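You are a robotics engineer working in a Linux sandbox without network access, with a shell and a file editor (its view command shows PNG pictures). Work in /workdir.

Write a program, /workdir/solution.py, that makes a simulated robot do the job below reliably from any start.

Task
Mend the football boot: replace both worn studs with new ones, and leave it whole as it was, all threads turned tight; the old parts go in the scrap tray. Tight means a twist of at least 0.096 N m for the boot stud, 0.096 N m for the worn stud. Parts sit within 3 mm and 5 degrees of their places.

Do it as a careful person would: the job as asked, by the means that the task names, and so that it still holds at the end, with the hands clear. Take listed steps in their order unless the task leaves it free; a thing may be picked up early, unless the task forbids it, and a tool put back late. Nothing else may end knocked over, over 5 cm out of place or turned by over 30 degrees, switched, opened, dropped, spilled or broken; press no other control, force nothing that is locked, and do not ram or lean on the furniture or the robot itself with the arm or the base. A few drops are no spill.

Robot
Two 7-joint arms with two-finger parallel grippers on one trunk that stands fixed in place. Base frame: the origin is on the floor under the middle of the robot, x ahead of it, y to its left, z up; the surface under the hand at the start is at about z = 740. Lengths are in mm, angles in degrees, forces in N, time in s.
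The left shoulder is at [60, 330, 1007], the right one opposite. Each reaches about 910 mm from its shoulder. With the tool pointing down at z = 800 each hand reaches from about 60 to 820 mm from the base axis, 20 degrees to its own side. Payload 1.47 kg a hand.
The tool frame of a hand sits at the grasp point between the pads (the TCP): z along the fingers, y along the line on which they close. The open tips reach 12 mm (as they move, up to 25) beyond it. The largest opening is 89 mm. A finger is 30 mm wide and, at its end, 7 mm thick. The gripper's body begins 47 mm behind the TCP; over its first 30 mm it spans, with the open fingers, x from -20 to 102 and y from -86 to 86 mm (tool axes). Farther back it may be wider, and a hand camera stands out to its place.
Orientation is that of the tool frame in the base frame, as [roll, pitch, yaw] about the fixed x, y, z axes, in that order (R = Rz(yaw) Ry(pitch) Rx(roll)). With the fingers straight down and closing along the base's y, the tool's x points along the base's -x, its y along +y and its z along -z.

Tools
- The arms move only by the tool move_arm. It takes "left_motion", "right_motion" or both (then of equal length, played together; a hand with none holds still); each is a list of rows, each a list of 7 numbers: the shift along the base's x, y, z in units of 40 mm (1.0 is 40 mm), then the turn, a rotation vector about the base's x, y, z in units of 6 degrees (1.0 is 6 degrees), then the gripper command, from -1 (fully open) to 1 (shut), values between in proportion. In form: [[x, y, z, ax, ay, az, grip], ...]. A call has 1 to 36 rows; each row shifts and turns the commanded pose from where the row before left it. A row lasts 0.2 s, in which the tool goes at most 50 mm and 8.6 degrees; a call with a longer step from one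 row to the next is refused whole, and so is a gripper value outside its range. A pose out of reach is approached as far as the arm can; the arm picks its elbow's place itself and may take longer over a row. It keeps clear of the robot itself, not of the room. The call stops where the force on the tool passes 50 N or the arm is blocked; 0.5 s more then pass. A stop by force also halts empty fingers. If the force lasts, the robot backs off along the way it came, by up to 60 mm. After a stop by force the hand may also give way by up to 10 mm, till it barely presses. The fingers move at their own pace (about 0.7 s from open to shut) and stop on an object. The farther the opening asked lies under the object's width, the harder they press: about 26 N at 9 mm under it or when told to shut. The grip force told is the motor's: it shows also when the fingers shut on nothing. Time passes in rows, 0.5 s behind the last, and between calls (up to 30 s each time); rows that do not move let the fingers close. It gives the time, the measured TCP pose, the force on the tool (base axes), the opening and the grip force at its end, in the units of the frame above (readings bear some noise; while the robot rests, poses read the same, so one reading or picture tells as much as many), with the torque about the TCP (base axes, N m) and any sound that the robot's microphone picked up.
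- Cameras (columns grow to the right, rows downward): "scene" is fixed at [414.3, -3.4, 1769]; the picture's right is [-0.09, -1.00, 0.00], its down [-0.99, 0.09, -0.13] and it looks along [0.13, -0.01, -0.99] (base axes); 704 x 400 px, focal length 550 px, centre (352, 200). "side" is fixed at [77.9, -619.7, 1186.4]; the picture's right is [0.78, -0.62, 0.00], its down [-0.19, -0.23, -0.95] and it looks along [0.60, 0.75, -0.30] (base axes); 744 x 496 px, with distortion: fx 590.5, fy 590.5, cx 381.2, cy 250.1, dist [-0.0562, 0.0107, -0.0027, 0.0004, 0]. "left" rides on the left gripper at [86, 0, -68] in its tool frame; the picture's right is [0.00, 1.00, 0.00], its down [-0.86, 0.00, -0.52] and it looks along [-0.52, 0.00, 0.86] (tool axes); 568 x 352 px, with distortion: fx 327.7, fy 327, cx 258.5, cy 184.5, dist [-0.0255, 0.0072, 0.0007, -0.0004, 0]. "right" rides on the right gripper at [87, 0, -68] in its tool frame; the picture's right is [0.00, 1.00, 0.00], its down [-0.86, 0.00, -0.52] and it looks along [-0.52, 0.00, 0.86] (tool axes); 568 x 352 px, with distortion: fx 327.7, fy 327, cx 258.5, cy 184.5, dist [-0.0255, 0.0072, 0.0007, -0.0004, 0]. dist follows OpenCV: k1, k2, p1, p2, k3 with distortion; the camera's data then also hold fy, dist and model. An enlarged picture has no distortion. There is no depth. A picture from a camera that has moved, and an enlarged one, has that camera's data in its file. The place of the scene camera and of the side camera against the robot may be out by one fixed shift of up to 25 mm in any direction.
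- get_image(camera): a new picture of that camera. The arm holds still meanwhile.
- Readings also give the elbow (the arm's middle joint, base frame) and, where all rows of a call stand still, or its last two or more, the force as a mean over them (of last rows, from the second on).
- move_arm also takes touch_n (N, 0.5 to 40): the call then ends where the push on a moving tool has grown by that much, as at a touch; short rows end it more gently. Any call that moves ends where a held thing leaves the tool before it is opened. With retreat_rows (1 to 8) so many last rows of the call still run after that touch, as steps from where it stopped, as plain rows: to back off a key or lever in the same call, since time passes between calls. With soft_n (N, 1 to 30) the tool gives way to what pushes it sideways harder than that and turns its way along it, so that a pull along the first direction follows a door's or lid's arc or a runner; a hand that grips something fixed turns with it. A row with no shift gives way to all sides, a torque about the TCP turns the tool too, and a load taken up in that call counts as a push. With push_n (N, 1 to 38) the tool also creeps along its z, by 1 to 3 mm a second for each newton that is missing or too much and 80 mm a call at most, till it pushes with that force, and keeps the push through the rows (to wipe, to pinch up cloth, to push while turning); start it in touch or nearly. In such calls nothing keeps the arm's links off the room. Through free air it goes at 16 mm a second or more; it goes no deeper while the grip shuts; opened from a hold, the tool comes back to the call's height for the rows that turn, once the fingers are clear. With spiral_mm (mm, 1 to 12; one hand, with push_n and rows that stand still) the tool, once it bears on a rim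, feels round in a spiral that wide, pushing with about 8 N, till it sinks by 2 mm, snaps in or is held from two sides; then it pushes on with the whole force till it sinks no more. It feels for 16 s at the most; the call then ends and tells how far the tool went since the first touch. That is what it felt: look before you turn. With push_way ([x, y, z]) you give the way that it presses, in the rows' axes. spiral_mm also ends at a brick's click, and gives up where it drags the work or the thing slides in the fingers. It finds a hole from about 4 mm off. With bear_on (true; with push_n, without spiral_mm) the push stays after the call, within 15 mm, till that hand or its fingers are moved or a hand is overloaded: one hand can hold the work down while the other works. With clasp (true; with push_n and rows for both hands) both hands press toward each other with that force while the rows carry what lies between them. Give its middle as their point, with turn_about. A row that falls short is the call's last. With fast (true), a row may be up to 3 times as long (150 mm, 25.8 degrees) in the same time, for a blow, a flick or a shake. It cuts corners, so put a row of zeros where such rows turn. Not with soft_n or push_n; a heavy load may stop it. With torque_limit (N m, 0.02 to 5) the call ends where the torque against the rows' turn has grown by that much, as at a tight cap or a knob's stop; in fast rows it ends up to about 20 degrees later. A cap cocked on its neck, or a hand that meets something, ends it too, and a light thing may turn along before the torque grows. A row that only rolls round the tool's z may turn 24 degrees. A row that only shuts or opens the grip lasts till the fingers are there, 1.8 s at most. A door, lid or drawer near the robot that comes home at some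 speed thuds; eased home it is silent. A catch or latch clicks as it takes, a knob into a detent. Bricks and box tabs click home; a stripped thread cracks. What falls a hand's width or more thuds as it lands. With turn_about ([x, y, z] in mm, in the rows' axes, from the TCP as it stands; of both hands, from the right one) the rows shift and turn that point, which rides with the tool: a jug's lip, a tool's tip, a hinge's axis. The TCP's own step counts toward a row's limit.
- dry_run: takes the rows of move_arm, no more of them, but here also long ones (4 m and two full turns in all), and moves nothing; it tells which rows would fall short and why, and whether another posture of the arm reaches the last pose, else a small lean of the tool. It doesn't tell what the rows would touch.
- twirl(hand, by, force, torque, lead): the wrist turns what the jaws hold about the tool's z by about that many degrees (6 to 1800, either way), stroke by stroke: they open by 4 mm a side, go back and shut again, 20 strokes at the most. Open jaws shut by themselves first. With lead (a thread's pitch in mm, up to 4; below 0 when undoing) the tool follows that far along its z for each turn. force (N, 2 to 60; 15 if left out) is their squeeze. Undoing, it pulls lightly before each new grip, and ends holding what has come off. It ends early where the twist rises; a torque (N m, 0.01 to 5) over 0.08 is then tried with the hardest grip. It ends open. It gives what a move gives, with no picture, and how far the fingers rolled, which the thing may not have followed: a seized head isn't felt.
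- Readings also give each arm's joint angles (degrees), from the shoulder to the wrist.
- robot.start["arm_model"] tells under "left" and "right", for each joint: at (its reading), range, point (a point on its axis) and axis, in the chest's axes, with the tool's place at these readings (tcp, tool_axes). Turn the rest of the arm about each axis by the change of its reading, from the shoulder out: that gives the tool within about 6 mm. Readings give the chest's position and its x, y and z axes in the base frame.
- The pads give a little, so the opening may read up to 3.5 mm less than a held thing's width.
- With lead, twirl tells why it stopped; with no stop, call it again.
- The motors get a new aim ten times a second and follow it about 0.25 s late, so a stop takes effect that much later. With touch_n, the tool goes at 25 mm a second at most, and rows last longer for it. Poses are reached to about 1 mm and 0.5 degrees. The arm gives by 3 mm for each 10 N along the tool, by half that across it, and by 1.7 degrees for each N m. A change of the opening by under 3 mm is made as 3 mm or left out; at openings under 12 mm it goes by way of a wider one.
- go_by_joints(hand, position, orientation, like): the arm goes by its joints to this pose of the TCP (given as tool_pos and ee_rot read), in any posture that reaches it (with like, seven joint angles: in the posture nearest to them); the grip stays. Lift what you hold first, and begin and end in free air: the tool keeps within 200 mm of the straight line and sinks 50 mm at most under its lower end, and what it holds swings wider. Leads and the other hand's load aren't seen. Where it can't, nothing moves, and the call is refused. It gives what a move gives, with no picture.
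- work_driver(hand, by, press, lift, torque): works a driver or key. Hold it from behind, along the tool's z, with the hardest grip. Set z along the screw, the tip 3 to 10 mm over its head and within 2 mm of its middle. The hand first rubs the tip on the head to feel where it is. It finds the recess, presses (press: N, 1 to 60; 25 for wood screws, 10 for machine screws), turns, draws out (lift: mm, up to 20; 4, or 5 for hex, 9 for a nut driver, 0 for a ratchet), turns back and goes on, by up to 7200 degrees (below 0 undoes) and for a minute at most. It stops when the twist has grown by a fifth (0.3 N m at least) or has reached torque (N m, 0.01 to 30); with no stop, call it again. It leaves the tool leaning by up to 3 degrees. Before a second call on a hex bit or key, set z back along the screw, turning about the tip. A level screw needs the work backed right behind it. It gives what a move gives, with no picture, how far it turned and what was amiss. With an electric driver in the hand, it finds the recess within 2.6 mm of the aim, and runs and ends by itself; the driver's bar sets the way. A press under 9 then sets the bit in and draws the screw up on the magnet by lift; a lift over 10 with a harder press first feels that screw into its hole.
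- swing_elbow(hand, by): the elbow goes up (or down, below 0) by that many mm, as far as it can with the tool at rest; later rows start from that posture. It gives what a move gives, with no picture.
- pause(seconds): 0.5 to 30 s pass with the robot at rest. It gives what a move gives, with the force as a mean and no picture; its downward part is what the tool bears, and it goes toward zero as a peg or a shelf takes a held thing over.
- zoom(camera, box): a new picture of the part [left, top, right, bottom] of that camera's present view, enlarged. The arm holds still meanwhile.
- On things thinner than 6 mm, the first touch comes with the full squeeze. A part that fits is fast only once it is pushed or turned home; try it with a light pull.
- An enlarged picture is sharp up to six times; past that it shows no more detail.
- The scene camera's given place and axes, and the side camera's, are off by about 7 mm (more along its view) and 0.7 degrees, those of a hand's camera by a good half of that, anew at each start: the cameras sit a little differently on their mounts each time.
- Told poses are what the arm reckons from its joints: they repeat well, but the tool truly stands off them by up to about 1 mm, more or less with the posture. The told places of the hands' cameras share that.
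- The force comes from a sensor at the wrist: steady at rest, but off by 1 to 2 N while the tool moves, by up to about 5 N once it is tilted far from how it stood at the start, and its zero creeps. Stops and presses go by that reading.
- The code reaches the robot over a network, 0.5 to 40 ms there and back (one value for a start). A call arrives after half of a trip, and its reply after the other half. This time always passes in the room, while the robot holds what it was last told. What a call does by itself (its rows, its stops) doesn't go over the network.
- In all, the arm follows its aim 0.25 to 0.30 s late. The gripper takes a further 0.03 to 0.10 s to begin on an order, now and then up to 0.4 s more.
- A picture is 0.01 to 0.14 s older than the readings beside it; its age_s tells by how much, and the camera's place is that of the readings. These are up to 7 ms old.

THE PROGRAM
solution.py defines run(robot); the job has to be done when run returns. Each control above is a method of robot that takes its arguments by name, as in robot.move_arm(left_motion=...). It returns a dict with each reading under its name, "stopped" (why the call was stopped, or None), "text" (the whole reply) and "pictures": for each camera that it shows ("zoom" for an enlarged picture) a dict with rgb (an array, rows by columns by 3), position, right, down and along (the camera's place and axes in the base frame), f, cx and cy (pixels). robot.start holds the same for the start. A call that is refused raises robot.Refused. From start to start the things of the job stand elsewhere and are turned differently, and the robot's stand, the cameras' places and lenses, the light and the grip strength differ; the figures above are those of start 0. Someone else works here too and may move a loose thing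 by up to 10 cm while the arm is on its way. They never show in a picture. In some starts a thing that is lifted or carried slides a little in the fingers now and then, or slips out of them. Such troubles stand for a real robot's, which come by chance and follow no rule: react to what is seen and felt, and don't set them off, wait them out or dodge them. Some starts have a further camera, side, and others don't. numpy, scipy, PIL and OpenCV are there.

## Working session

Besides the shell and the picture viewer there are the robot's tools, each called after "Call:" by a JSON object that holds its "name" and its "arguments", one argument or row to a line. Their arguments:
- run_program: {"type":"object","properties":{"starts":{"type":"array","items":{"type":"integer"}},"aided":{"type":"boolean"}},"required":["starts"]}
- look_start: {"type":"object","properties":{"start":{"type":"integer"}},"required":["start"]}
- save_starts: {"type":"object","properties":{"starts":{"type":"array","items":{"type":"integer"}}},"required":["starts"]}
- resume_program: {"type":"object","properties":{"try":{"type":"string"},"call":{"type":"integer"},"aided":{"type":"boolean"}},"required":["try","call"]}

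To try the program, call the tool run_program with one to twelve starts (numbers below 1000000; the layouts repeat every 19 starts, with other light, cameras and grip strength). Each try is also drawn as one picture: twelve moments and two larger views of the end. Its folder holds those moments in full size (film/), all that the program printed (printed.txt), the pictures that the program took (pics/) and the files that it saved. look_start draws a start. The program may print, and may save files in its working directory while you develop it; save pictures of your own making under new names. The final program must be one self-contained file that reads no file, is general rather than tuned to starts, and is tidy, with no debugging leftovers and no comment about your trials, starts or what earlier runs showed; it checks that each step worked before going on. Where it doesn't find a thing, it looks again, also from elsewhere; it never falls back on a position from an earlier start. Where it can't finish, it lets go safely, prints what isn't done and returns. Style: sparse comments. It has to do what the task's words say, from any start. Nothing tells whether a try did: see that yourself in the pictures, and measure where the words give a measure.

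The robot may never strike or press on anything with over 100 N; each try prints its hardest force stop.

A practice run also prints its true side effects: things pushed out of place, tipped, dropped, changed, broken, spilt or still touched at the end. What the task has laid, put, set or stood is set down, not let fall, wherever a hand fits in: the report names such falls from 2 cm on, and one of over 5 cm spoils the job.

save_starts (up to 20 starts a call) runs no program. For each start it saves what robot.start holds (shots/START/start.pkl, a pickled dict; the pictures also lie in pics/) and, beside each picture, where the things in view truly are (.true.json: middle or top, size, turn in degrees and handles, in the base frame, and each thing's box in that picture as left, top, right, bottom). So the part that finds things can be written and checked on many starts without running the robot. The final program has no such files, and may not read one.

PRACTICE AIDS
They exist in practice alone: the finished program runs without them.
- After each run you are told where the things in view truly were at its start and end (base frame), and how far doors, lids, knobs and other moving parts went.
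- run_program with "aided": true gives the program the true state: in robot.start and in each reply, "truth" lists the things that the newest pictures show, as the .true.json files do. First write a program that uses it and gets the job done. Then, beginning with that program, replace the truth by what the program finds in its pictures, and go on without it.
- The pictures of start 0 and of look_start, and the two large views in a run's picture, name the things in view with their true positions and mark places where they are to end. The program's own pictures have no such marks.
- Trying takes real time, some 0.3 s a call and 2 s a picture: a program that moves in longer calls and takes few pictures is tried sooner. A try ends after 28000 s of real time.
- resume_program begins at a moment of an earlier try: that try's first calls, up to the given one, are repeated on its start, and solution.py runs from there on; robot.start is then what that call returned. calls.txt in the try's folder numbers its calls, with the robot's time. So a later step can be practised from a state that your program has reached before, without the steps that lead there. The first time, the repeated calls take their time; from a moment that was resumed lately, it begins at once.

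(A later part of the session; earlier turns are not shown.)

```bash
cd /workdir && wc -l src/*.py && cat build.sh
```

```text
   74 src/dev.py
  107 src/p1.py
  212 src/p2.py
   30 src/p2b.py
   70 src/p3.py
  129 src/p4.py
  200 src/p5.py
  132 src/p6.py
  402 src/p7.py
 1356 total
#!/bin/sh
cd /workdir; cat src/p1.py src/p2.py src/p2b.py src/p3.py src/p4.py src/p5.py src/p6.py src/p7.py > final.py
if [ "$1" = final ]; then cp final.py solution.py; else cat final.py src/dev.py $1 > solution.py; fi
python -m pyflakes final.py 2>/dev/null; python -c "import ast;ast.parse(open('solution.py').read())"; wc -l final.py
```

```bash
cd /workdir && cat src/p1.py src/p2.py src/p2b.py
```

```text
"""Replace the two worn studs of a football boot. Lengths are in mm, angles in degrees."""
import itertools
from dataclasses import dataclass, field
from functools import cached_property

import cv2
import numpy as np
from scipy.spatial.transform import Rotation

UP = np.array([0.0, 0.0, 1.0])
TOOL_DOWN = np.diag([-1.0, 1.0, -1.0])

TABLE_Z = 740.0
SOLE_Z = TABLE_Z + 146
SEAT_Z = TABLE_Z + 152.4
PLATE_Z = TABLE_Z + 11
BLOCK_Z = TABLE_Z + 18
TRAY_FLOOR_Z = TABLE_Z + 4
TRAY_RIM_Z = TABLE_Z + 25

SOLE_OUTLINE = np.array([(1, -133), (18, -131), (32, -118), (42, -95), (47, -58), (42, -18), (31, 21), (32, 84),
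                         (28, 112), (14, 132), (-10, 132), (-23, 120), (-30, 98), (-36, 32), (-44, -23), (-44, -51),
                         (-37, -89), (-26, -116), (-14, -130)])
SOCKETS = np.array([(-21.5, 97), (21.5, 97), (-31, -28), (31, -28), (-24, -84), (32, -84)])
TRAY_HALF = np.array([60, 50])
BLOCK_HALF = np.array([60, 30])
CARD_HALF = np.array([20, 210])

SHANK = 4.8
HEX_HEIGHT = 8.0
PITCH = 0.8
FULL_GAP = 88.9
FINGER_TIP = 25.0
FINGER_HALF = 15.0


class Setback(Exception):
    """A step did not go as planned; the scene has to be looked at anew."""


# ---------------------------------------------------------------- geometry

def turn(rotvec):
    return Rotation.from_rotvec(np.radians(rotvec)).as_matrix()


def spin(angle):
    return turn(np.multiply.outer(angle, UP))


def rotvec_of(matrix):
    return np.degrees(Rotation.from_matrix(matrix).as_rotvec())


def unit(v):
    return v / np.maximum(np.linalg.norm(v, axis=-1, keepdims=True), 1e-9)


def distance(a, b):
    return float(np.linalg.norm(np.subtract(a, b)))


def heading(v):
    return np.degrees(np.arctan2(v[1], v[0]))


def angle_between(a, b):
    return np.degrees(np.arccos(np.clip(unit(a) @ unit(b), -1, 1)))


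def swing(a, b):
    """The shortest rotation vector that takes direction a to direction b."""
    return unit(np.cross(a, b)) * angle_between(a, b)


def at_height(p, z):
    return np.array([p[0], p[1], z], float)


@dataclass(eq=False)
class Pose:
    p: np.ndarray
    R: np.ndarray

    def __matmul__(self, other):
        if isinstance(other, Pose):
            return Pose(self.p + self.R @ other.p, self.R @ other.R)
        return np.asarray(other, float) @ self.R.T + self.p

    @property
    def inverse(self):
        return Pose(-self.R.T @ self.p, self.R.T)

    @property
    def axis(self):
        return self.R[:, 2]

    def moved(self, shift):
        return Pose(self.p + shift, self.R)

    def turned(self, rotvec, about):
        return Pose(about + turn(rotvec) @ (self.p - about), turn(rotvec) @ self.R)

    def angle_to(self, other):
        return np.linalg.norm(rotvec_of(other.R @ self.R.T))


# ---------------------------------------------------------------- pictures and edge fitting

class View:
    """An undistorted picture and the camera's pose (x right, y down, z along)."""

    def __init__(self, picture, camera, wood=0.0):
        self.rgb = np.asarray(picture["rgb"])
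        self.camera = camera
        self.wood = wood
        self.f = picture["f"]
        self.centre = np.array([picture["cx"], picture["cy"]]) - 0.5
        self._edges = {}

    def project(self, points):
        local = self.camera.inverse @ points
        return self.centre + self.f * local[..., :2] / np.maximum(local[..., 2:], 1.0)

    def on_plane(self, pixels, z):
        flat = (np.asarray(pixels, float) - self.centre) / self.f
        rays = np.concatenate([flat, np.ones_like(flat[..., :1])], -1) @ self.camera.R.T
        return self.camera.p + rays * (z - self.camera.p[2]) / np.minimum(rays[..., 2:], -0.05)

    def scale_at(self, point):
        return self.f / max((self.camera.inverse @ point)[2], 1.0)

    @cached_property
    def tint(self):
        """Redness, blueness and lightness, as logarithms of ratios to the table's wood."""
        logs = log_colour(self.rgb) - self.wood
        return logs[..., 0] - logs[..., 1], logs[..., 2] - logs[..., 1], logs.mean(2)

    def edges(self, blur):
        if blur not in self._edges:
            self._edges[blur] = cv2.GaussianBlur(self.edges(0), (0, 0), blur) if blur else edge_field(self.rgb)
        return self._edges[blur]


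def log_colour(rgb):
    return np.log(cv2.GaussianBlur(rgb.astype(np.float32), (0, 0), 0.8) + 8)


def edge_field(rgb, floor=0.008):
    """Per pixel the doubled angle of the colour gradient as a vector, of length 1 on any clear edge."""
    smooth = np.log(cv2.GaussianBlur(rgb.astype(np.float32), (0, 0), 1.2) + 30)
    gx, gy = (cv2.Sobel(smooth, cv2.CV_32F, *d, scale=1 / 8) for d in ((1, 0), (0, 1)))
    xx, yy, xy = (gx * gx).mean(2), (gy * gy).mean(2), (gx * gy).mean(2)
    return np.dstack([xx - yy, 2 * xy]) / (xx + yy + floor ** 2)[..., None]


def sample(image, pixels):
    flat = np.asarray(pixels, np.float32)
    return cv2.remap(np.asarray(image, np.float32), flat.reshape(-1, flat.shape[-2], 2), None, cv2.INTER_LINEAR)


def edge_weights(runs):
    """What edge_field shows on image edges with these directions, times their lengths."""
    dx, dy = runs[..., 0], runs[..., 1]
    length = np.hypot(dx, dy) + 1e-9
    return np.stack([dy * dy - dx * dx, -2 * dx * dy], -1) / length[..., None], length


def edge_match(view, points, runs, blur):
    """Mean agreement (up to 1) of the picture with each set of short model edges."""
    pixels = view.project(points)
    weights, length = edge_weights(view.project(points + runs) - pixels)
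    return (sample(view.edges(blur), pixels) * weights).sum((-1, -2)) / length.sum(-1)


def ring(sides, radius):
    return spin(np.arange(sides) * 360 / sides)[:, :2, 0] * radius


def rectangle(half):
    return np.array([(1, 1), (-1, 1), (-1, -1), (1, -1)]) * half


class Shape:
    """The edges of a stack of convex solids, each (outline, lower z, upper z, taper, has a crisp top)."""

    def __init__(self, *solids):
        self.solids, rows = [], []
        for outline, z0, z1, taper, crisp in solids:
            sides = len(outline)
            low, high = np.c_[outline, np.full(sides, z0)], np.c_[outline * taper, np.full(sides, z1)]
            faces = unit(np.cross(np.roll(low, -1, 0) - low, high - low))
            self.solids.append((np.vstack([faces, UP, -UP]), np.r_[(faces * low).sum(1), z1, -z0]))
            for k in range(sides):
                for a, b, other, sharp in ((low[k], high[k], faces[k - 1], sides <= 6),
                                           (low[k], low[(k + 1) % sides], -UP, True),
                                           (high[k], high[(k + 1) % sides], UP, crisp)):
                    count = min(int(np.ceil(np.linalg.norm(b - a) / 1.5)), 30)
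                    rows += [(a + (b - a) * (i + 0.5) / count, (b - a) / count, faces[k], other, sharp)
                             for i in range(count)]
        self.points, self.runs, self.face_a, self.face_b, self.sharp = map(np.array, zip(*rows))

    def visible(self, eye):
        """Points and runs of the edges that show from eye, in the shape's own frame."""
        rays = unit(eye - self.points)
        a, b = (rays * self.face_a).sum(1) > 0, (rays * self.face_b).sum(1) > 0
        shows = np.where(self.sharp, a | b, a ^ b)
        for normals, offsets in self.solids:
            closing = rays @ normals.T
            reach = (offsets - 0.15 - self.points @ normals.T) / np.where(closing == 0, 1e-9, closing)
            enters = np.where(closing < 0, reach, 0).max(1)
            shows &= enters >= np.where(closing >= 0, reach, np.inf).min(1)
        return self.points[shows], self.runs[shows]


def stud_shape(height, taper):
    """The origin is on the face that bears on the boot; z points to the tip, x to a corner of the hexagon."""
    return Shape((ring(12, 2.4), -SHANK, 0, 1, False), (ring(6, 9.8), 0, HEX_HEIGHT, 1, True),
                 (ring(18, 8.2), HEX_HEIGHT, height, taper, False))


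NEW_STUD = stud_shape(17.3, 0.68)
WORN_STUD = stud_shape(12.0, 0.865)
SOCKET = Shape((ring(30, 10.4), SOLE_Z - SEAT_Z, 0, 1, True), (ring(20, 4.4), 0, 0.1, 1, True),
               (ring(20, 3.55), 0, 0.1, 1, True))
BLOCK = Shape((rectangle(BLOCK_HALF), TABLE_Z, BLOCK_Z, 1, True),
              *((rectangle([2.8, 2.8]) + [x, 0], BLOCK_Z, BLOCK_Z + 0.1, 1, True) for x in (-30, 30)))


def climb(score, spread, rounds=18, count=160):
    """Cross-entropy search around zero; score(samples, mean, progress) rates a batch."""
    random = np.random.default_rng(0)
    mean, factor = np.zeros(len(spread)), np.diag(spread).astype(float)
    for i in range(rounds):
        samples = mean + random.standard_normal((count, len(factor))) @ factor
        best = samples[np.argsort(-score(samples, mean, i / rounds))[:count // 8]]
        factor = np.vstack([0.6 * factor, 0.8 * (best - mean) / np.sqrt(len(best))])
        factor = np.linalg.qr(factor, mode="r")
        mean = best.mean(0)
    return mean


def refine(views, shape, guess, shift=(1.2, 1.2, 0.6), twist=(2, 2, 5), grain=0.15):
    """Fit a shape near guess, given the spreads of its pose in the views' axes. Returns the pose and the match."""
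    spread = np.r_[shift, twist]
    middle = shape.points.mean(0)
    pivot = guess @ middle

    def poses(samples):
        R = turn(samples[:, 3:]) @ guess.R
        return pivot + samples[:, :3] - R @ middle, R

    def match(samples, mean, blur):
        p, R = poses(np.vstack([samples, mean]))
        back = R[:-1].transpose(0, 2, 1)
        total = 0
        for view in views:
            points, runs = shape.visible(Pose(p[-1], R[-1]).inverse @ view.camera.p)
            pixels = max(1, round(blur * view.scale_at(pivot)))
            total = total + edge_match(view, points @ back + p[:-1, None], runs @ back, pixels)
        return total / len(views)

    def score(samples, mean, progress):
        blur = grain * (4 if progress < 0.25 else 2 if progress < 0.5 else 1)
        return match(samples, mean, blur) - 0.002 * ((samples / spread) ** 2).sum(1)

    best = climb(score, spread)
    p, R = poses(best[None])
    return Pose(p[0], R[0]), float(match(best[None], best, grain)[0])


def stamp_match(field, pixels, weights):
    """For every pixel, the agreement of an edge field with edges at these offsets from it."""
    size = int(np.abs(pixels).max()) + 2
    kernel = np.zeros((2 * size + 1, 2 * size + 1, 2), np.float32)
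    cols, rows = (np.round(pixels).astype(int) + size).T
    np.add.at(kernel, (rows, cols), weights)
    return sum(cv2.filter2D(field[..., c], -1, kernel[..., c], borderType=cv2.BORDER_CONSTANT) for c in (0, 1))


def search(view, shape, near, stances, radius, twist=(2, 2, 5)):
    """Search along the line of sight to near for a shape in the given stances, each an orientation and a height."""
    scale = view.scale_at(near)
    shrink = min(1.0, 2.5 / scale)
    edges = cv2.resize(view.edges(max(1, round(0.5 * scale))), None, fx=shrink, fy=shrink,
                       interpolation=cv2.INTER_AREA)
    rows, cols = np.indices(edges.shape[:2])
    target, middle, found = view.project(near), shape.points.mean(0), []
    outside = np.hypot(cols / shrink - target[0], rows / shrink - target[1]) > radius * scale
    for R, z in stances:
        offset = R @ middle
        guess = Pose(view.on_plane(target, z + offset[2]) - offset, R)
        points, runs = shape.visible(guess.inverse @ view.camera.p)
        pixels = view.project(guess @ points)
        weights, length = edge_weights(view.project(guess @ (points + runs)) - pixels)
        match = stamp_match(edges, (pixels - target) * shrink, weights / length.sum()) - outside
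        pixel = (np.array(np.unravel_index(match.argmax(), match.shape))[::-1] + 0.5) / shrink - 0.5
        found.append((match.max(), Pose(view.on_plane(pixel, z + offset[2]) - offset, R)))
    picks = []
    for _, pose in sorted(found, key=lambda entry: -entry[0]):
        if len(picks) < 5 and all(angle_between(pose.axis, other.axis) > 12 or abs(pose.p[2] - other.p[2]) > 1
                                  for other in picks):
            picks.append(pose)
    return max((refine([view], shape, pose, twist=twist) for pose in picks), key=lambda fit: fit[1])


def upright_stances(*heights):
    return [(spin(roll), z) for z in heights for roll in range(0, 60, 10)]


def resting_stances(shape, floor):
    """The ways in which a loose stud rests on a level surface: on either end, on a flat, or tipped on its cone."""
    stances = upright_stances(floor + SHANK, *([floor] if floor == BLOCK_Z else []))
    stances += [(spin(roll) @ turn([180, 0, 0]), floor + shape.points[:, 2].max() + 0.6) for roll in range(0, 60, 10)]
    for tilt, rise in ((90, 8.5), (106, 10.4)):
        stances += [(spin(yaw) @ turn([0, tilt, 0]), floor + rise) for yaw in range(0, 360, 10)]
    return stances


# The outline of an open finger as its camera sees it, in the tool's frame.
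FINGER_OUTLINE = np.array([(14.8, 51.5, 0), (14.8, 51.5, 11.3), (14.8, 44.3, 11.3), (-15, 44.3, 11.3), (-15, 44.45, -10)])


def fit_mount(view):
    """The true pose of a hand camera on its tool, from a view (posed in tool axes) of the open fingers."""
    grey = view.rgb.astype(np.float32).mean(2)
    dark, light = np.percentile(grey, [5, 50])
    backdrop = np.clip((grey - dark) / (light - dark) * 2.5 - 0.6, 0, 1).astype(np.float32)
    outlines = FINGER_OUTLINE, (FINGER_OUTLINE * [1, -1, 1])[::-1]
    runs = np.vstack([np.diff(line, axis=0) for line in outlines])
    starts = np.vstack([line[:-1] for line in outlines])
    points = np.vstack([starts + runs * t for t in np.linspace(0.3, 0.7, 7)])
    runs = unit(np.tile(runs, (7, 1)))
    normals = unit(view.project(points + runs) - view.project(points))[:, ::-1] * [-1, 1]
    spread = np.array([2.5, 2.5, 2.5, 0.25, 0.25, 0.25])
    soft = {blur: cv2.GaussianBlur(backdrop, (0, 0), blur) for blur in (12, 5, 2)}

    def contrast(samples, blur):
        pixels = view.project(points @ turn(samples[:, 3:]).transpose(0, 2, 1) + samples[:, None, :3])
        return (sample(soft[blur], pixels + normals * blur) - sample(soft[blur], pixels - normals * blur)).mean(1)

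    def score(samples, _, progress):
        blur = 12 if progress < 0.2 else 5 if progress < 0.4 else 2
        return contrast(samples, blur) - 0.002 * ((samples / spread) ** 2).sum(1)

    best = climb(score, spread, rounds=30, count=300)
    return Pose(best[:3], turn(best[3:])).inverse @ view.camera, float(contrast(best[None], 2)[0])
```

```bash
cd /workdir && cat src/p3.py src/p4.py src/p5.py
```

```text
# ---------------------------------------------------------------- finding things by colour

def green(red, blue, light):
    return np.clip((-red - 0.55) / 0.15, -1, 1)


def scarlet(red, blue, light):
    return np.clip((red - 0.45) / 0.1, -1, 1)


def orange(red, blue, light):
    return np.clip(red / 0.08, -1, 1) * (np.abs(red) < 0.25) * (blue < 0.1)


def paper(red, blue, light):
    return 1.0 * ((blue > 0.12) & (light > -0.25)) - ((np.abs(red) < 0.15) & (np.abs(blue) < 0.08))


def silver(red, blue, light):
    return (blue > 0.1) & (light > -0.65) & (red > -0.45) & (red < 0.1)


def brown(red, blue, light):
    return (red > 0.05) & (red < 0.4) & (blue < -0.08) & (light < -0.5)


def find_outline(views, colour, outline, z, yaws, least):
    """The pose of a level patch of this colour and outline at height z, or None."""
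    centre, yaw = np.array([600.0, 0.0]), 0
    extent = np.linalg.norm(outline, axis=1).max() + 16
    marks = [colour(*view.tint) for view in views]
    for step, half, turns in ((4, (360, 620), yaws), (1, (extent + 10,) * 2, np.arange(-4, 4.1))):
        xs, ys = (c + np.arange(-h, h + 1, step) for c, h in zip(centre, half))
        grid = np.stack(np.broadcast_arrays(xs[None], ys[:, None], z), -1)
        pixels = [view.project(grid) for view in views]
        seen = sum(sample(np.ones_like(mark), at) for mark, at in zip(marks, pixels))
        evidence = sum(sample(mark, at) for mark, at in zip(marks, pixels)) / np.maximum(seen, 1)
        size, found = int(extent / step), []
        for angle in yaw + np.asarray(turns):
            corners = np.round((outline @ spin(angle)[:2, :2].T / step + size) * 16).astype(np.int32)
            inside, border = np.zeros((2, 2 * size + 1, 2 * size + 1), np.uint8)
            cv2.fillPoly(inside, [corners], 1, shift=4)
            cv2.polylines(border, [corners], True, 1, 24 // step, shift=4)
            ring, inside = border > inside, inside if step > 1 else inside & border
            match = cv2.filter2D(evidence, -1, inside / inside.sum() - ring / ring.sum(),
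                                 borderType=cv2.BORDER_CONSTANT)
            found.append((match.max(), angle, grid.reshape(-1, 3)[match.argmax(), :2]))
        score, yaw, centre = max(found, key=lambda entry: entry[0])
        if step > 1 and score < least:
            return None
    return Pose(at_height(centre, 0), spin(yaw))


def find_specks(view, colour, z):
    """Pixels at which a stud-sized speck of this colour shows, the likeliest first."""
    xs, ys = np.arange(200, 1000, 2.0), np.arange(-650, 650, 2.0)
    pixels = view.project(np.stack(np.broadcast_arrays(xs[None], ys[:, None], z), -1))
    marks = sample(colour(*view.tint), pixels)
    speck = cv2.GaussianBlur(marks, (0, 0), 2) - 2 * cv2.GaussianBlur(marks, (0, 0), 7)
    peaks = (speck > 0.06) & (speck == cv2.dilate(speck, np.ones((11, 11))))
    return pixels[peaks][np.argsort(-speck[peaks])]


def share_of(view, colour, point, radius=6):
    """The share of a disc around a point that has this colour."""
    steps = np.linspace(-1, 1, 9)
    disc = np.array([(x, y) for x in steps for y in steps if np.hypot(x, y) <= 1])
    return float(sample(colour(*view.tint) > 0, view.project(point) + disc * radius * view.scale_at(point)).mean())


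# ---------------------------------------------------------------- what stands where

@dataclass(eq=False)
class Stud:
    shape: Shape
    pose: Pose

    @property
    def middle(self):
        return self.pose @ (UP * HEX_HEIGHT / 2)


@dataclass
class Box:
    frame: Pose
    half: tuple
    low: float
    high: float
    rounding: float = 0.0

    def gaps(self, points):
        """Signed distances sideways and upright."""
        local = (points - self.frame.p) @ self.frame.R
        flat = np.abs(local[..., :2]) - self.half + self.rounding
        side = np.linalg.norm(np.maximum(flat, 0), axis=-1) + np.minimum(flat.max(-1), 0) - self.rounding
        return side, np.maximum(self.low - local[..., 2], local[..., 2] - self.high)

    def distance(self, points):
        side, rise = self.gaps(points)
        return np.hypot(np.maximum(side, 0), np.maximum(rise, 0)) + np.minimum(np.maximum(side, rise), 0)


def part(frame, x, y, *size):
    return Box(frame @ Pose(np.array([x, y, 0.0]), np.eye(3)), *size)


@dataclass
class Scene:
    boot: Pose = None
    tray: Pose = None
    block: Pose = None
    card: Pose = None
    fitted: dict = field(default_factory=dict)
    loose: list = field(default_factory=list)

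    def socket(self, k):
        return self.boot @ [*SOCKETS[k], SEAT_Z]

    def floors(self):
        """The things with a level top that a stud can rest on."""
        boxes = [Box(Pose(np.zeros(3), np.eye(3)), (2000, 2000), 0, TABLE_Z)]
        if self.boot:
            boxes += [part(self.boot, 0, 6.5, (60, 129), TABLE_Z, PLATE_Z, 18),
                      part(self.boot, 1, -56, (50, 85), SOLE_Z - 40, SOLE_Z, 44),
                      part(self.boot, -1, 10, (42, 70), SOLE_Z - 92, SOLE_Z, 25),
                      part(self.boot, 0, 80, (38, 57), PLATE_Z, SOLE_Z, 30)]
        if self.block:
            boxes.append(Box(self.block, BLOCK_HALF, TABLE_Z, BLOCK_Z))
        if self.tray:
            boxes.append(Box(self.tray, TRAY_HALF, TABLE_Z, TRAY_FLOOR_Z))
        return boxes

    def fixtures(self):
        boxes = self.floors()
        if self.boot:
            boxes += [part(self.boot, x, y, (10.5, 10.5), SOLE_Z, SEAT_Z, 10.5) for x, y in SOCKETS]
        if self.tray:
            long, wide = TRAY_HALF
            for side in (-1, 1):
                boxes += [part(self.tray, side * (long - 3), 0, (5, wide), TABLE_Z, TRAY_RIM_Z),
                          part(self.tray, 0, side * (wide - 3), (long, 5), TABLE_Z, TRAY_RIM_Z)]
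        if self.card:
            leaning = self.card @ Pose(np.array([-CARD_HALF[0] - 3, 0, TABLE_Z]), turn([0, 30, 0]))
            boxes.append(part(leaning, 100, 0, (100, CARD_HALF[1] + 20), 0, 340))
        return boxes

    def obstacles(self, without=None):
        boxes = self.fixtures()
        for stud in [*self.fitted.values(), *self.loose]:
            if stud and (without is None or distance(stud.middle, without) > 15):
                boxes.append(Box(stud.pose, (10, 10), -SHANK, 18.5, 10))
        return boxes

    def floor_under(self, point):
        return max(box.high for box in self.fixtures()
                   if box.frame.axis[2] > 0.99 and box.high < max(point[2], TABLE_Z + 1) and box.gaps(point)[0] < 0)

    def in_tray(self, point):
        return bool((np.abs(self.tray.inverse @ point)[:2] < TRAY_HALF - 4).all())

    def resting_places(self, view, pixel):
        """Where a stud that shows at this pixel may be: (point, floor) for each surface in plain sight there."""
        places, fixtures = {}, self.fixtures()
        for floor in self.floors():
            point = view.on_plane(pixel, floor.high + 9)
            sight = point + unit(view.camera.p - point) * np.arange(10, 260, 3)[:, None]
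            if (floor.gaps(point)[0] < -3 and clearance(point, fixtures) > 3 and clearance(sight, fixtures) > -2
                    and clearance(point, self.obstacles()) > 4):
                places[floor.high] = point
        return [(point, z) for z, point in places.items()]


def clearance(points, boxes):
    return min(box.distance(points).min() for box in boxes)


def surface_points(x, y, z, step):
    """Points on the faces of a box, given by its ranges."""
    axes = [np.linspace(a, b, int(np.ceil(abs(b - a) / step)) + 1) for a, b in (x, y, z)]
    grid = np.stack(np.meshgrid(*axes, indexing="ij"), -1)
    shell = np.ones(grid.shape[:3], bool)
    shell[1:-1, 1:-1, 1:-1] = False
    return grid[shell]


HAND_BODY = np.vstack([surface_points(*box, 16) for box in (
    ((-13, 13), (-63, 63), (-75, -36)), ((-26, 26), (-50, 50), (-80, -45)), ((-38, 38), (-50, 50), (-150, -80)),
    ((-55, -32), (-17, 17), (-120, -80)), ((35, 90), (-10, 10), (-135, -90)), ((74, 110), (-20, 20), (-104, -64)),
    ((-45, 45), (-45, 45), (-290, -150)))])
FINGER = np.vstack([surface_points((-FINGER_HALF, FINGER_HALF), (0, 7), (15, FINGER_TIP), 4),
                    surface_points((-FINGER_HALF, FINGER_HALF), (0, 13), (-13, 12), 7),
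                    surface_points((-13, 13), (4, 26), (-36, -15), 9)])


def hand_points(*gaps):
    fingers = np.vstack([FINGER + [0, gap / 2, 0] for gap in gaps])
    return np.vstack([HAND_BODY, fingers, fingers * [1, -1, 1]])


# ---------------------------------------------------------------- arms and hands

class Arm:
    """Kinematics of one arm. Postures keep the third joint at zero, which holds the elbow up and inboard."""

    def __init__(self, model, chest):
        self.rest, self.limits = np.array(model["at"]), np.array(model["range"])
        self.points, self.axes = chest @ model["point"], unit(np.array(model["axis"]) @ chest.R.T)
        self.tool = chest @ Pose(np.array(model["tcp"]), square_up(model["tool_axes"]))

    def outward(self, point):
        return unit(at_height(point - self.points[0], 0))

    def forward(self, joints):
        frame, points, axes = Pose(np.zeros(3), np.eye(3)), [], []
        for point, axis, R in zip(self.points, self.axes, turn(self.axes * (joints - self.rest)[:, None])):
            points.append(frame @ point)
            axes.append(frame.R @ axis)
            frame = frame @ Pose(point - R @ point, R)
        return frame @ self.tool, np.array(points), np.array(axes)

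    def solve(self, goal):
        """Joint angles for a tool pose, the limits aside; None if it is out of reach."""
        outward = self.outward(goal @ [0, 0, -250])
        lean = np.degrees(np.arctan2(goal.axis @ outward, -goal.axis[2]))
        joints = np.array([heading(outward) * np.sign(self.axes[0, 2]), 0, 0, 110, 0, 70 - 1.4 * lean, 0])
        tool, _, axes = self.forward(joints)
        joints[6] = rotvec_of(turn(swing(goal.axis, tool.axis)) @ goal.R @ tool.R.T) @ axes[6]
        for _ in range(30):
            tool, points, axes = self.forward(joints)
            error = np.r_[goal.p - tool.p, 300 * np.radians(rotvec_of(goal.R @ tool.R.T))]
            if np.linalg.norm(error) < 0.3:
                return (joints + 180) % 360 - 180
            jacobian = np.vstack([np.cross(axes, tool.p - points).T, 300 * axes.T]) * [1, 1, 0, 1, 1, 1, 1]
            step = np.linalg.solve(jacobian.T @ jacobian + 100 * np.eye(7), jacobian.T @ error)
            joints = joints + np.degrees(step) * min(1, 0.4 / np.abs(step).max())
        return None

    def allows(self, joints):
        return joints is not None and (joints > self.limits[:, 0] + 5).all() and (joints < self.limits[:, 1] - 5).all()

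    def within_reach(self, pose, most=12):
        """The pose, leant about the fingertips as little as the arm's length demands; None if that is too much."""
        outward = self.outward(pose.p)
        for lean in range(most + 1):
            leant = pose.turned(np.cross(outward, UP) * lean, pose @ [0, 0, FINGER_TIP])
            if self.solve(leant.moved(outward * 6)) is not None:
                return leant
        return None

    def drawn_back(self, pose, z):
        """The pose drawn back to at least this height."""
        way = -pose.axis if pose.axis[2] < -0.6 else UP
        return self.within_reach(pose.moved(way * max(0, z - pose.p[2]) / way[2]))


def square_up(axes):
    return Rotation.from_matrix(np.array(axes, float).T).as_matrix()


def looking_down(x, y, z, yaw):
    """The tool pointing down, with its camera looking toward the given heading."""
    return Pose(np.array([x, y, z], float), spin(yaw) @ TOOL_DOWN)


class Hand:
    def __init__(self, robot, side):
        start = robot.start
        self.robot, self.side = robot, side
        self.sign = 1 if side == "left" else -1
        self.arm = Arm(start["arm_model"][side], Pose(np.array(start["chest position"]), square_up(start["chest axes"])))
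        self.note(start)
        self.aim, self.grip, self.held, self.wood = self.pose, -1.0, None, 0.0
        self.lens = start["pictures"][side]
        camera = Pose(np.array(self.lens["position"]), square_up([self.lens[k] for k in ("right", "down", "along")]))
        self.mount = self.pose.inverse @ camera

    def note(self, reply):
        rot = Rotation.from_euler("xyz", reply[f"{self.side}_ee_rot"], degrees=True)
        self.pose = Pose(np.array(reply[f"{self.side}_tool_pos"], float), rot.as_matrix())
        self.joints = np.array(reply[f"{self.side}_joint angles"], float)
        self.gap = reply[f"{self.side}_finger_gap"]

    def call(self, control, **arguments):
        """Run a control of the robot; returns why it stopped early, or an empty string."""
        try:
            reply = getattr(self.robot, control)(**arguments)
        except self.robot.Refused as refusal:
            raise Setback(f"{control} was refused: {refusal}") from None
        self.note(reply)
        stopped = reply["stopped"] or ""
        if stopped or control == "twirl" or distance(self.aim.p, self.pose.p) > 1.5 or self.aim.angle_to(self.pose) > 1:
            self.aim = self.pose
        if self.held and self.gap < 9:
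            self.held = None
            self.open_to(30)
            raise Setback(f"a stud slipped from the {self.side} hand")
        return stopped

    def play(self, row, count=1, **options):
        rows = [[*map(float, row), float(self.grip)]] * count
        return self.call("move_arm", **{f"{self.side}_motion": rows}, **options)

    def move(self, goal, speed=120, **options):
        """Go straight to a pose; returns why the move stopped early, or an empty string."""
        shift, twist = goal.p - self.aim.p, rotvec_of(goal.R @ self.aim.R.T)
        count = int(np.ceil(max(np.linalg.norm(shift) / (speed * 0.2), np.linalg.norm(twist) / 6, 1)))
        for done in range(0, count, 36):
            rows = min(36, count - done)
            self.aim = self.aim.turned(twist * rows / count, self.aim.p).moved(shift * rows / count)
            stopped = self.play(np.r_[shift / 40, twist / 6] / count, rows, **options)
            if stopped:
                return stopped
        return ""

    def go(self, goal, speed=120, **options):
        if distance(goal.p, self.aim.p) > 0.3 or goal.angle_to(self.aim) > 0.3:
            stopped = self.move(goal, speed, **options)
            if stopped or distance(goal.p, self.pose.p) > 8:
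                raise Setback(f"the {self.side} hand did not arrive: {stopped or 'it fell short'}")

    def open_to(self, gap):
        self.held, self.grip = None, max(-1, 1 - 2 * gap / FULL_GAP)
        self.play(np.zeros(6))

    def shut(self):
        self.grip = 1
        self.play(np.zeros(6))

    def outline(self):
        points = hand_points(self.gap)
        return np.vstack([points, self.held.pose @ self.held.shape.points[::4]]) if self.held else points

    def room(self, joints, points, boxes):
        """The clearance of the hand and the wrist in a posture."""
        tool, centres, _ = self.arm.forward(joints)
        return min(clearance(tool @ points, boxes), clearance(centres[5], boxes) - 50)

    def route(self, goal, boxes):
        """Poses and postures on a free way to the goal: back out, across by joints, and in again."""
        points = self.outline()
        for z, (back, up) in itertools.product((TABLE_Z + 90, SOLE_Z + 90, SOLE_Z + 150),
                                               ((0, 0), (0, 50), (110, 0), (110, 70))):
            poses = [self.arm.drawn_back(pose, z) for pose in (self.pose, goal)]
            postures = [pose and self.arm.solve(pose) for pose in poses]
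            if postures[0] is None or not self.arm.allows(postures[1]):
                continue
            postures[0][6] = self.joints[6]
            needed = min(15, min(self.room(q, points, boxes) for q in postures) - 1)
            if back or up:
                halfway = self.arm.forward(np.mean(postures, 0))[0]
                poses.insert(1, halfway.moved(UP * up - self.arm.outward(halfway.p) * back))
                postures.insert(1, self.arm.solve(poses[1]))
            if (needed > 3 and all(map(self.arm.allows, postures[1:]))
                    and all(self.is_free(a, b, points, boxes, needed) for a, b in zip(postures, postures[1:]))):
                return poses, postures
        raise Setback(f"the {self.side} hand has no free way")

    def is_free(self, a, b, points, boxes, needed):
        path = np.linspace(a, b, int(np.abs(b - a)[:6].max() / 2 + abs(b - a)[6] / 8) + 3)
        track = np.array([self.arm.forward(q)[0].p for q in path])
        swerve = np.linalg.norm(track - np.linspace(track[0], track[-1], len(track)), axis=1).max()
        return (swerve < 170 and track[:, 2].min() > min(track[0, 2], track[-1, 2]) - 35
                and all(self.room(q, points, boxes) > needed for q in path))

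    def travel(self, goal, scene):
        if distance(goal.p, self.pose.p) < 15 and goal.angle_to(self.pose) < 15:
            return self.go(goal)
        poses, postures = self.route(goal, scene.obstacles())
        self.go(poses[0])
        for pose, joints in zip(poses[1:], postures[1:]):
            self.aim = pose
            stopped = self.call("go_by_joints", hand=self.side, position=pose.p.tolist(), like=joints.tolist(),
                                orientation=Rotation.from_matrix(pose.R).as_euler("xyz", degrees=True).tolist())
            if stopped:
                raise Setback(f"the {self.side} hand did not arrive: {stopped}")
        self.go(goal, 80)

    def snap(self, point=None, size=0):
        """A view from the hand's camera: all of it, or enlarged so that it spans size around a point."""
        camera = self.pose @ self.mount
        middle = half = np.array(self.lens["rgb"].shape[1::-1]) / 2
        if point is not None:
            wide = View(self.lens, camera)
            half = middle * np.clip(size / 2 * wide.scale_at(point) / middle[1], 1 / 6, 1)
            middle = np.clip(wide.project(point), half, 2 * middle - half)
        box = [int(round(v)) for v in (*(middle - half), *(middle + half))]
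        return View(self.robot.zoom(camera=self.side, box=box)["pictures"]["zoom"], camera, self.wood)

    def look_at_grip(self):
        """Measure how the stud sits between the fingers."""
        view = self.snap(self.pose @ self.held.middle, 50)
        view.camera = self.mount
        stances = [self.held.pose.turned([0, tilt, 0], self.held.middle) for tilt in (0, -12, 12)]
        pose, match = max((refine([view], self.held.shape, guess.moved([x, 0, z]), (1.2, 0.3, 1.2), (1.5, 4, 1.5))
                           for guess in stances for x, z in ((0, 0), (-3, 0), (3, 0), (0, 3))), key=lambda fit: fit[1])
        if match > 0.3:
            self.held.pose = pose
```

```bash
cd /workdir && cat src/p6.py
```

```text
# ---------------------------------------------------------------- choosing grasps

@dataclass
class Grasp:
    tool: Pose
    gap: float
    cost: float
    fits: bool = False


def is_workable(hand, pose, points, boxes, needed):
    if pose is None or clearance(pose @ points, boxes) < needed:
        return False
    joints = hand.arm.solve(pose)
    return hand.arm.allows(joints) and hand.room(joints, points, boxes) >= needed


def standoff(hand, tool, lift=35):
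    return hand.arm.within_reach(tool.moved(-tool.axis * lift))


def socket_lookout(hand, tool):
    """A pose from which the camera sees the socket past the fingertips."""
    return hand.arm.within_reach(tool.moved(UP * 32 - at_height(tool.axis, 0) * 85))


def plan_insertion(hand, scene, grip, socket, spare=0.7):
    """The cost and tool pose for standing a stud, held at grip, on the mouth of a socket; None if there is no way."""
    if (grip.R.T @ [1, 0, 0])[2] < -0.45:
        return None
    mouth = socket + UP * SHANK
    boxes, points = scene.obstacles(without=mouth + UP * 4), hand_points(17, 30)
    sideways = np.cross(hand.arm.outward(mouth), UP)
    options = []
    for tilt, roll in itertools.product((0, -3, 3, -6, 6), range(0, 360, 15)):
        tool = Pose(mouth, spin(roll)).turned(sideways * tilt, socket) @ grip.inverse
        joints = hand.arm.solve(tool) if tool.axis @ hand.arm.outward(mouth) > -0.5 else None
        if hand.arm.allows(joints):
            change = min(tool.angle_to(hand.pose), 60) / 60
            options.append((0.4 * abs(tilt) + abs(joints[4]) / 60 + abs(joints[6]) / 300 + change, tool))
    for cost, tool in sorted(options, key=lambda option: option[0]):
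        if (is_workable(hand, tool, points, boxes, spare) and is_workable(hand, tool.moved(UP * 8), points, boxes, 5)
                and hand.arm.solve(tool.moved(hand.arm.outward(mouth) * 8 + UP * 12)) is not None
                and is_workable(hand, socket_lookout(hand, tool), points, boxes, 8)):
            return cost, tool
    return None


def closing_lines(stud):
    """Ways to close on a stud: the line, the point to close on, the width there and an extra cost."""
    axis = stud.pose.axis
    if abs(axis[2]) > 0.8:
        # The fingers settle on a stud where its corners show.
        return [(unit(at_height(stud.pose.R @ spin(a)[:, 0], 0)), stud.middle, 17, 0) for a in range(0, 360, 60)]
    across = unit(np.cross(UP, axis))
    return [option for side in (-1, 1) for option in ((across * side, stud.middle, 19.6, 0),
                                                      (np.cross(across, UP) * side, stud.pose @ (UP * 6), 24, 4))]


def grasp_options(hand, stud, floor):
    deepest, least = (4.5, 2) if stud.pose.axis[2] > 0.8 else (7, 3)
    for (closing, centre, width, extra), lean, offset in itertools.product(
            closing_lines(stud), (0, -4, 4, -8, 8, -12, 12, -18, 18, -26, 26, -36, 36, -48, 48),
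            (0, -4, 4, -7, 7, -9, 9, -11, 11)):
        down = turn(closing * lean) @ -UP
        R = np.column_stack([np.cross(closing, down), closing, down])
        dip = FINGER_HALF * abs(R[2, 0]) + offset * R[2, 0]
        depth = min(deepest, (centre[2] - floor - 1.4 - dip) / -down[2])
        if depth >= least:
            tool = Pose(centre - R @ [offset, 0, FINGER_TIP - depth], R)
            cost = extra + abs(lean) / 15 + 0.3 * (deepest - depth) + 0.1 * abs(offset)
            cost += min(tool.angle_to(hand.pose), 120) / 120
            yield Grasp(tool, width + 12, cost)
            yield Grasp(tool, width + 6, cost + 1)


def plan_grasp(hand, scene, stud, socket=None):
    """The best grasp on a stud; if a socket is given, grasps from which it can be set in there are preferred."""
    boxes, best, insertions = scene.obstacles(without=stud.middle), None, {}
    for grasp in sorted(grasp_options(hand, stud, scene.floor_under(stud.middle)), key=lambda option: option.cost):
        if best and grasp.cost > best.cost:
            break
        grip = grasp.tool.inverse @ stud.pose
        points = hand_points(grasp.gap - 6, grasp.gap)
        overhang = -(grip.inverse @ (FINGER * [1, 0, 1]))[:, 2].min()
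        may_fit = socket is not None and overhang < 2.4 and abs(grip.axis[1]) < 0.3
        if socket is not None and not may_fit and best and grasp.cost + 10 > best.cost:
            continue
        if not (is_workable(hand, grasp.tool, points, boxes, 0.8)
                and hand.arm.solve(grasp.tool.moved(hand.arm.outward(grasp.tool.p) * 6)) is not None
                and all(is_workable(hand, standoff(hand, grasp.tool, lift), points, boxes, 1.5)
                        for lift in (6, 35, 80, 130))):
            continue
        grasp.cost += 0.6 * max(0, 5 - clearance(grasp.tool.moved(-grasp.tool.axis * 5) @ points, boxes))
        if may_fit:
            key = tuple(np.round(np.r_[grip.p / 2, grip.axis * 20]))
            if key not in insertions:
                insertions[key] = plan_insertion(hand, scene, grip, socket, spare=2)
            grasp.fits = insertions[key] is not None
        if socket is not None:
            grasp.cost += insertions[key][0] if grasp.fits else 10
        if best is None or grasp.cost < best.cost:
            best = grasp
    return best


def plan_turning_grasp(hand, scene, stud):
    """A grasp along the axis of a stud on the boot, as nearly upright as the arm can make it."""
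    boxes, options = scene.obstacles(without=stud.middle), []
    for angle in range(0, 360, 60):
        upright = looking_down(*stud.pose.p + UP * (FINGER_TIP + 2.2), heading(stud.pose.R[:, 0]) + 90 + angle)
        tool = hand.arm.within_reach(upright, 5)
        if tool and all(is_workable(hand, pose, hand_points(30), boxes, 0.3) for pose in (tool, standoff(hand, tool))):
            options.append(Grasp(tool, 29, round(tool.angle_to(upright)) + min(tool.angle_to(hand.pose), 120) / 150))
    return min(options, key=lambda grasp: grasp.cost, default=None)


def plan_set_down(hand, scene, spots, floor):
    """A tool pose that rests the held stud on one of the spots, leaning as it does now."""
    stud = hand.pose @ hand.held.pose
    lowest = min((hand.pose @ hand.outline())[:, 2].min(), stud.p[2] - 0.1)
    boxes, points, options = scene.obstacles(), hand_points(hand.gap, hand.gap + 12), []
    for (rank, spot), yaw in itertools.product(enumerate(spots), range(0, 360, 20)):
        tool = hand.pose.turned(UP * yaw, stud.p).moved(at_height(spot - stud.p, floor - lowest))
        away = 1 - (spin(yaw) @ stud.axis)[1] * hand.sign
        options.append((rank + 0.8 * away + tool.angle_to(hand.pose) / 360, tool))
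    for _, tool in sorted(options, key=lambda option: option[0]):
        if all(is_workable(hand, standoff(hand, tool, lift), points, boxes, 10) for lift in (16, 40, 90, 150)):
            return hand.arm.within_reach(tool)
    return None
```

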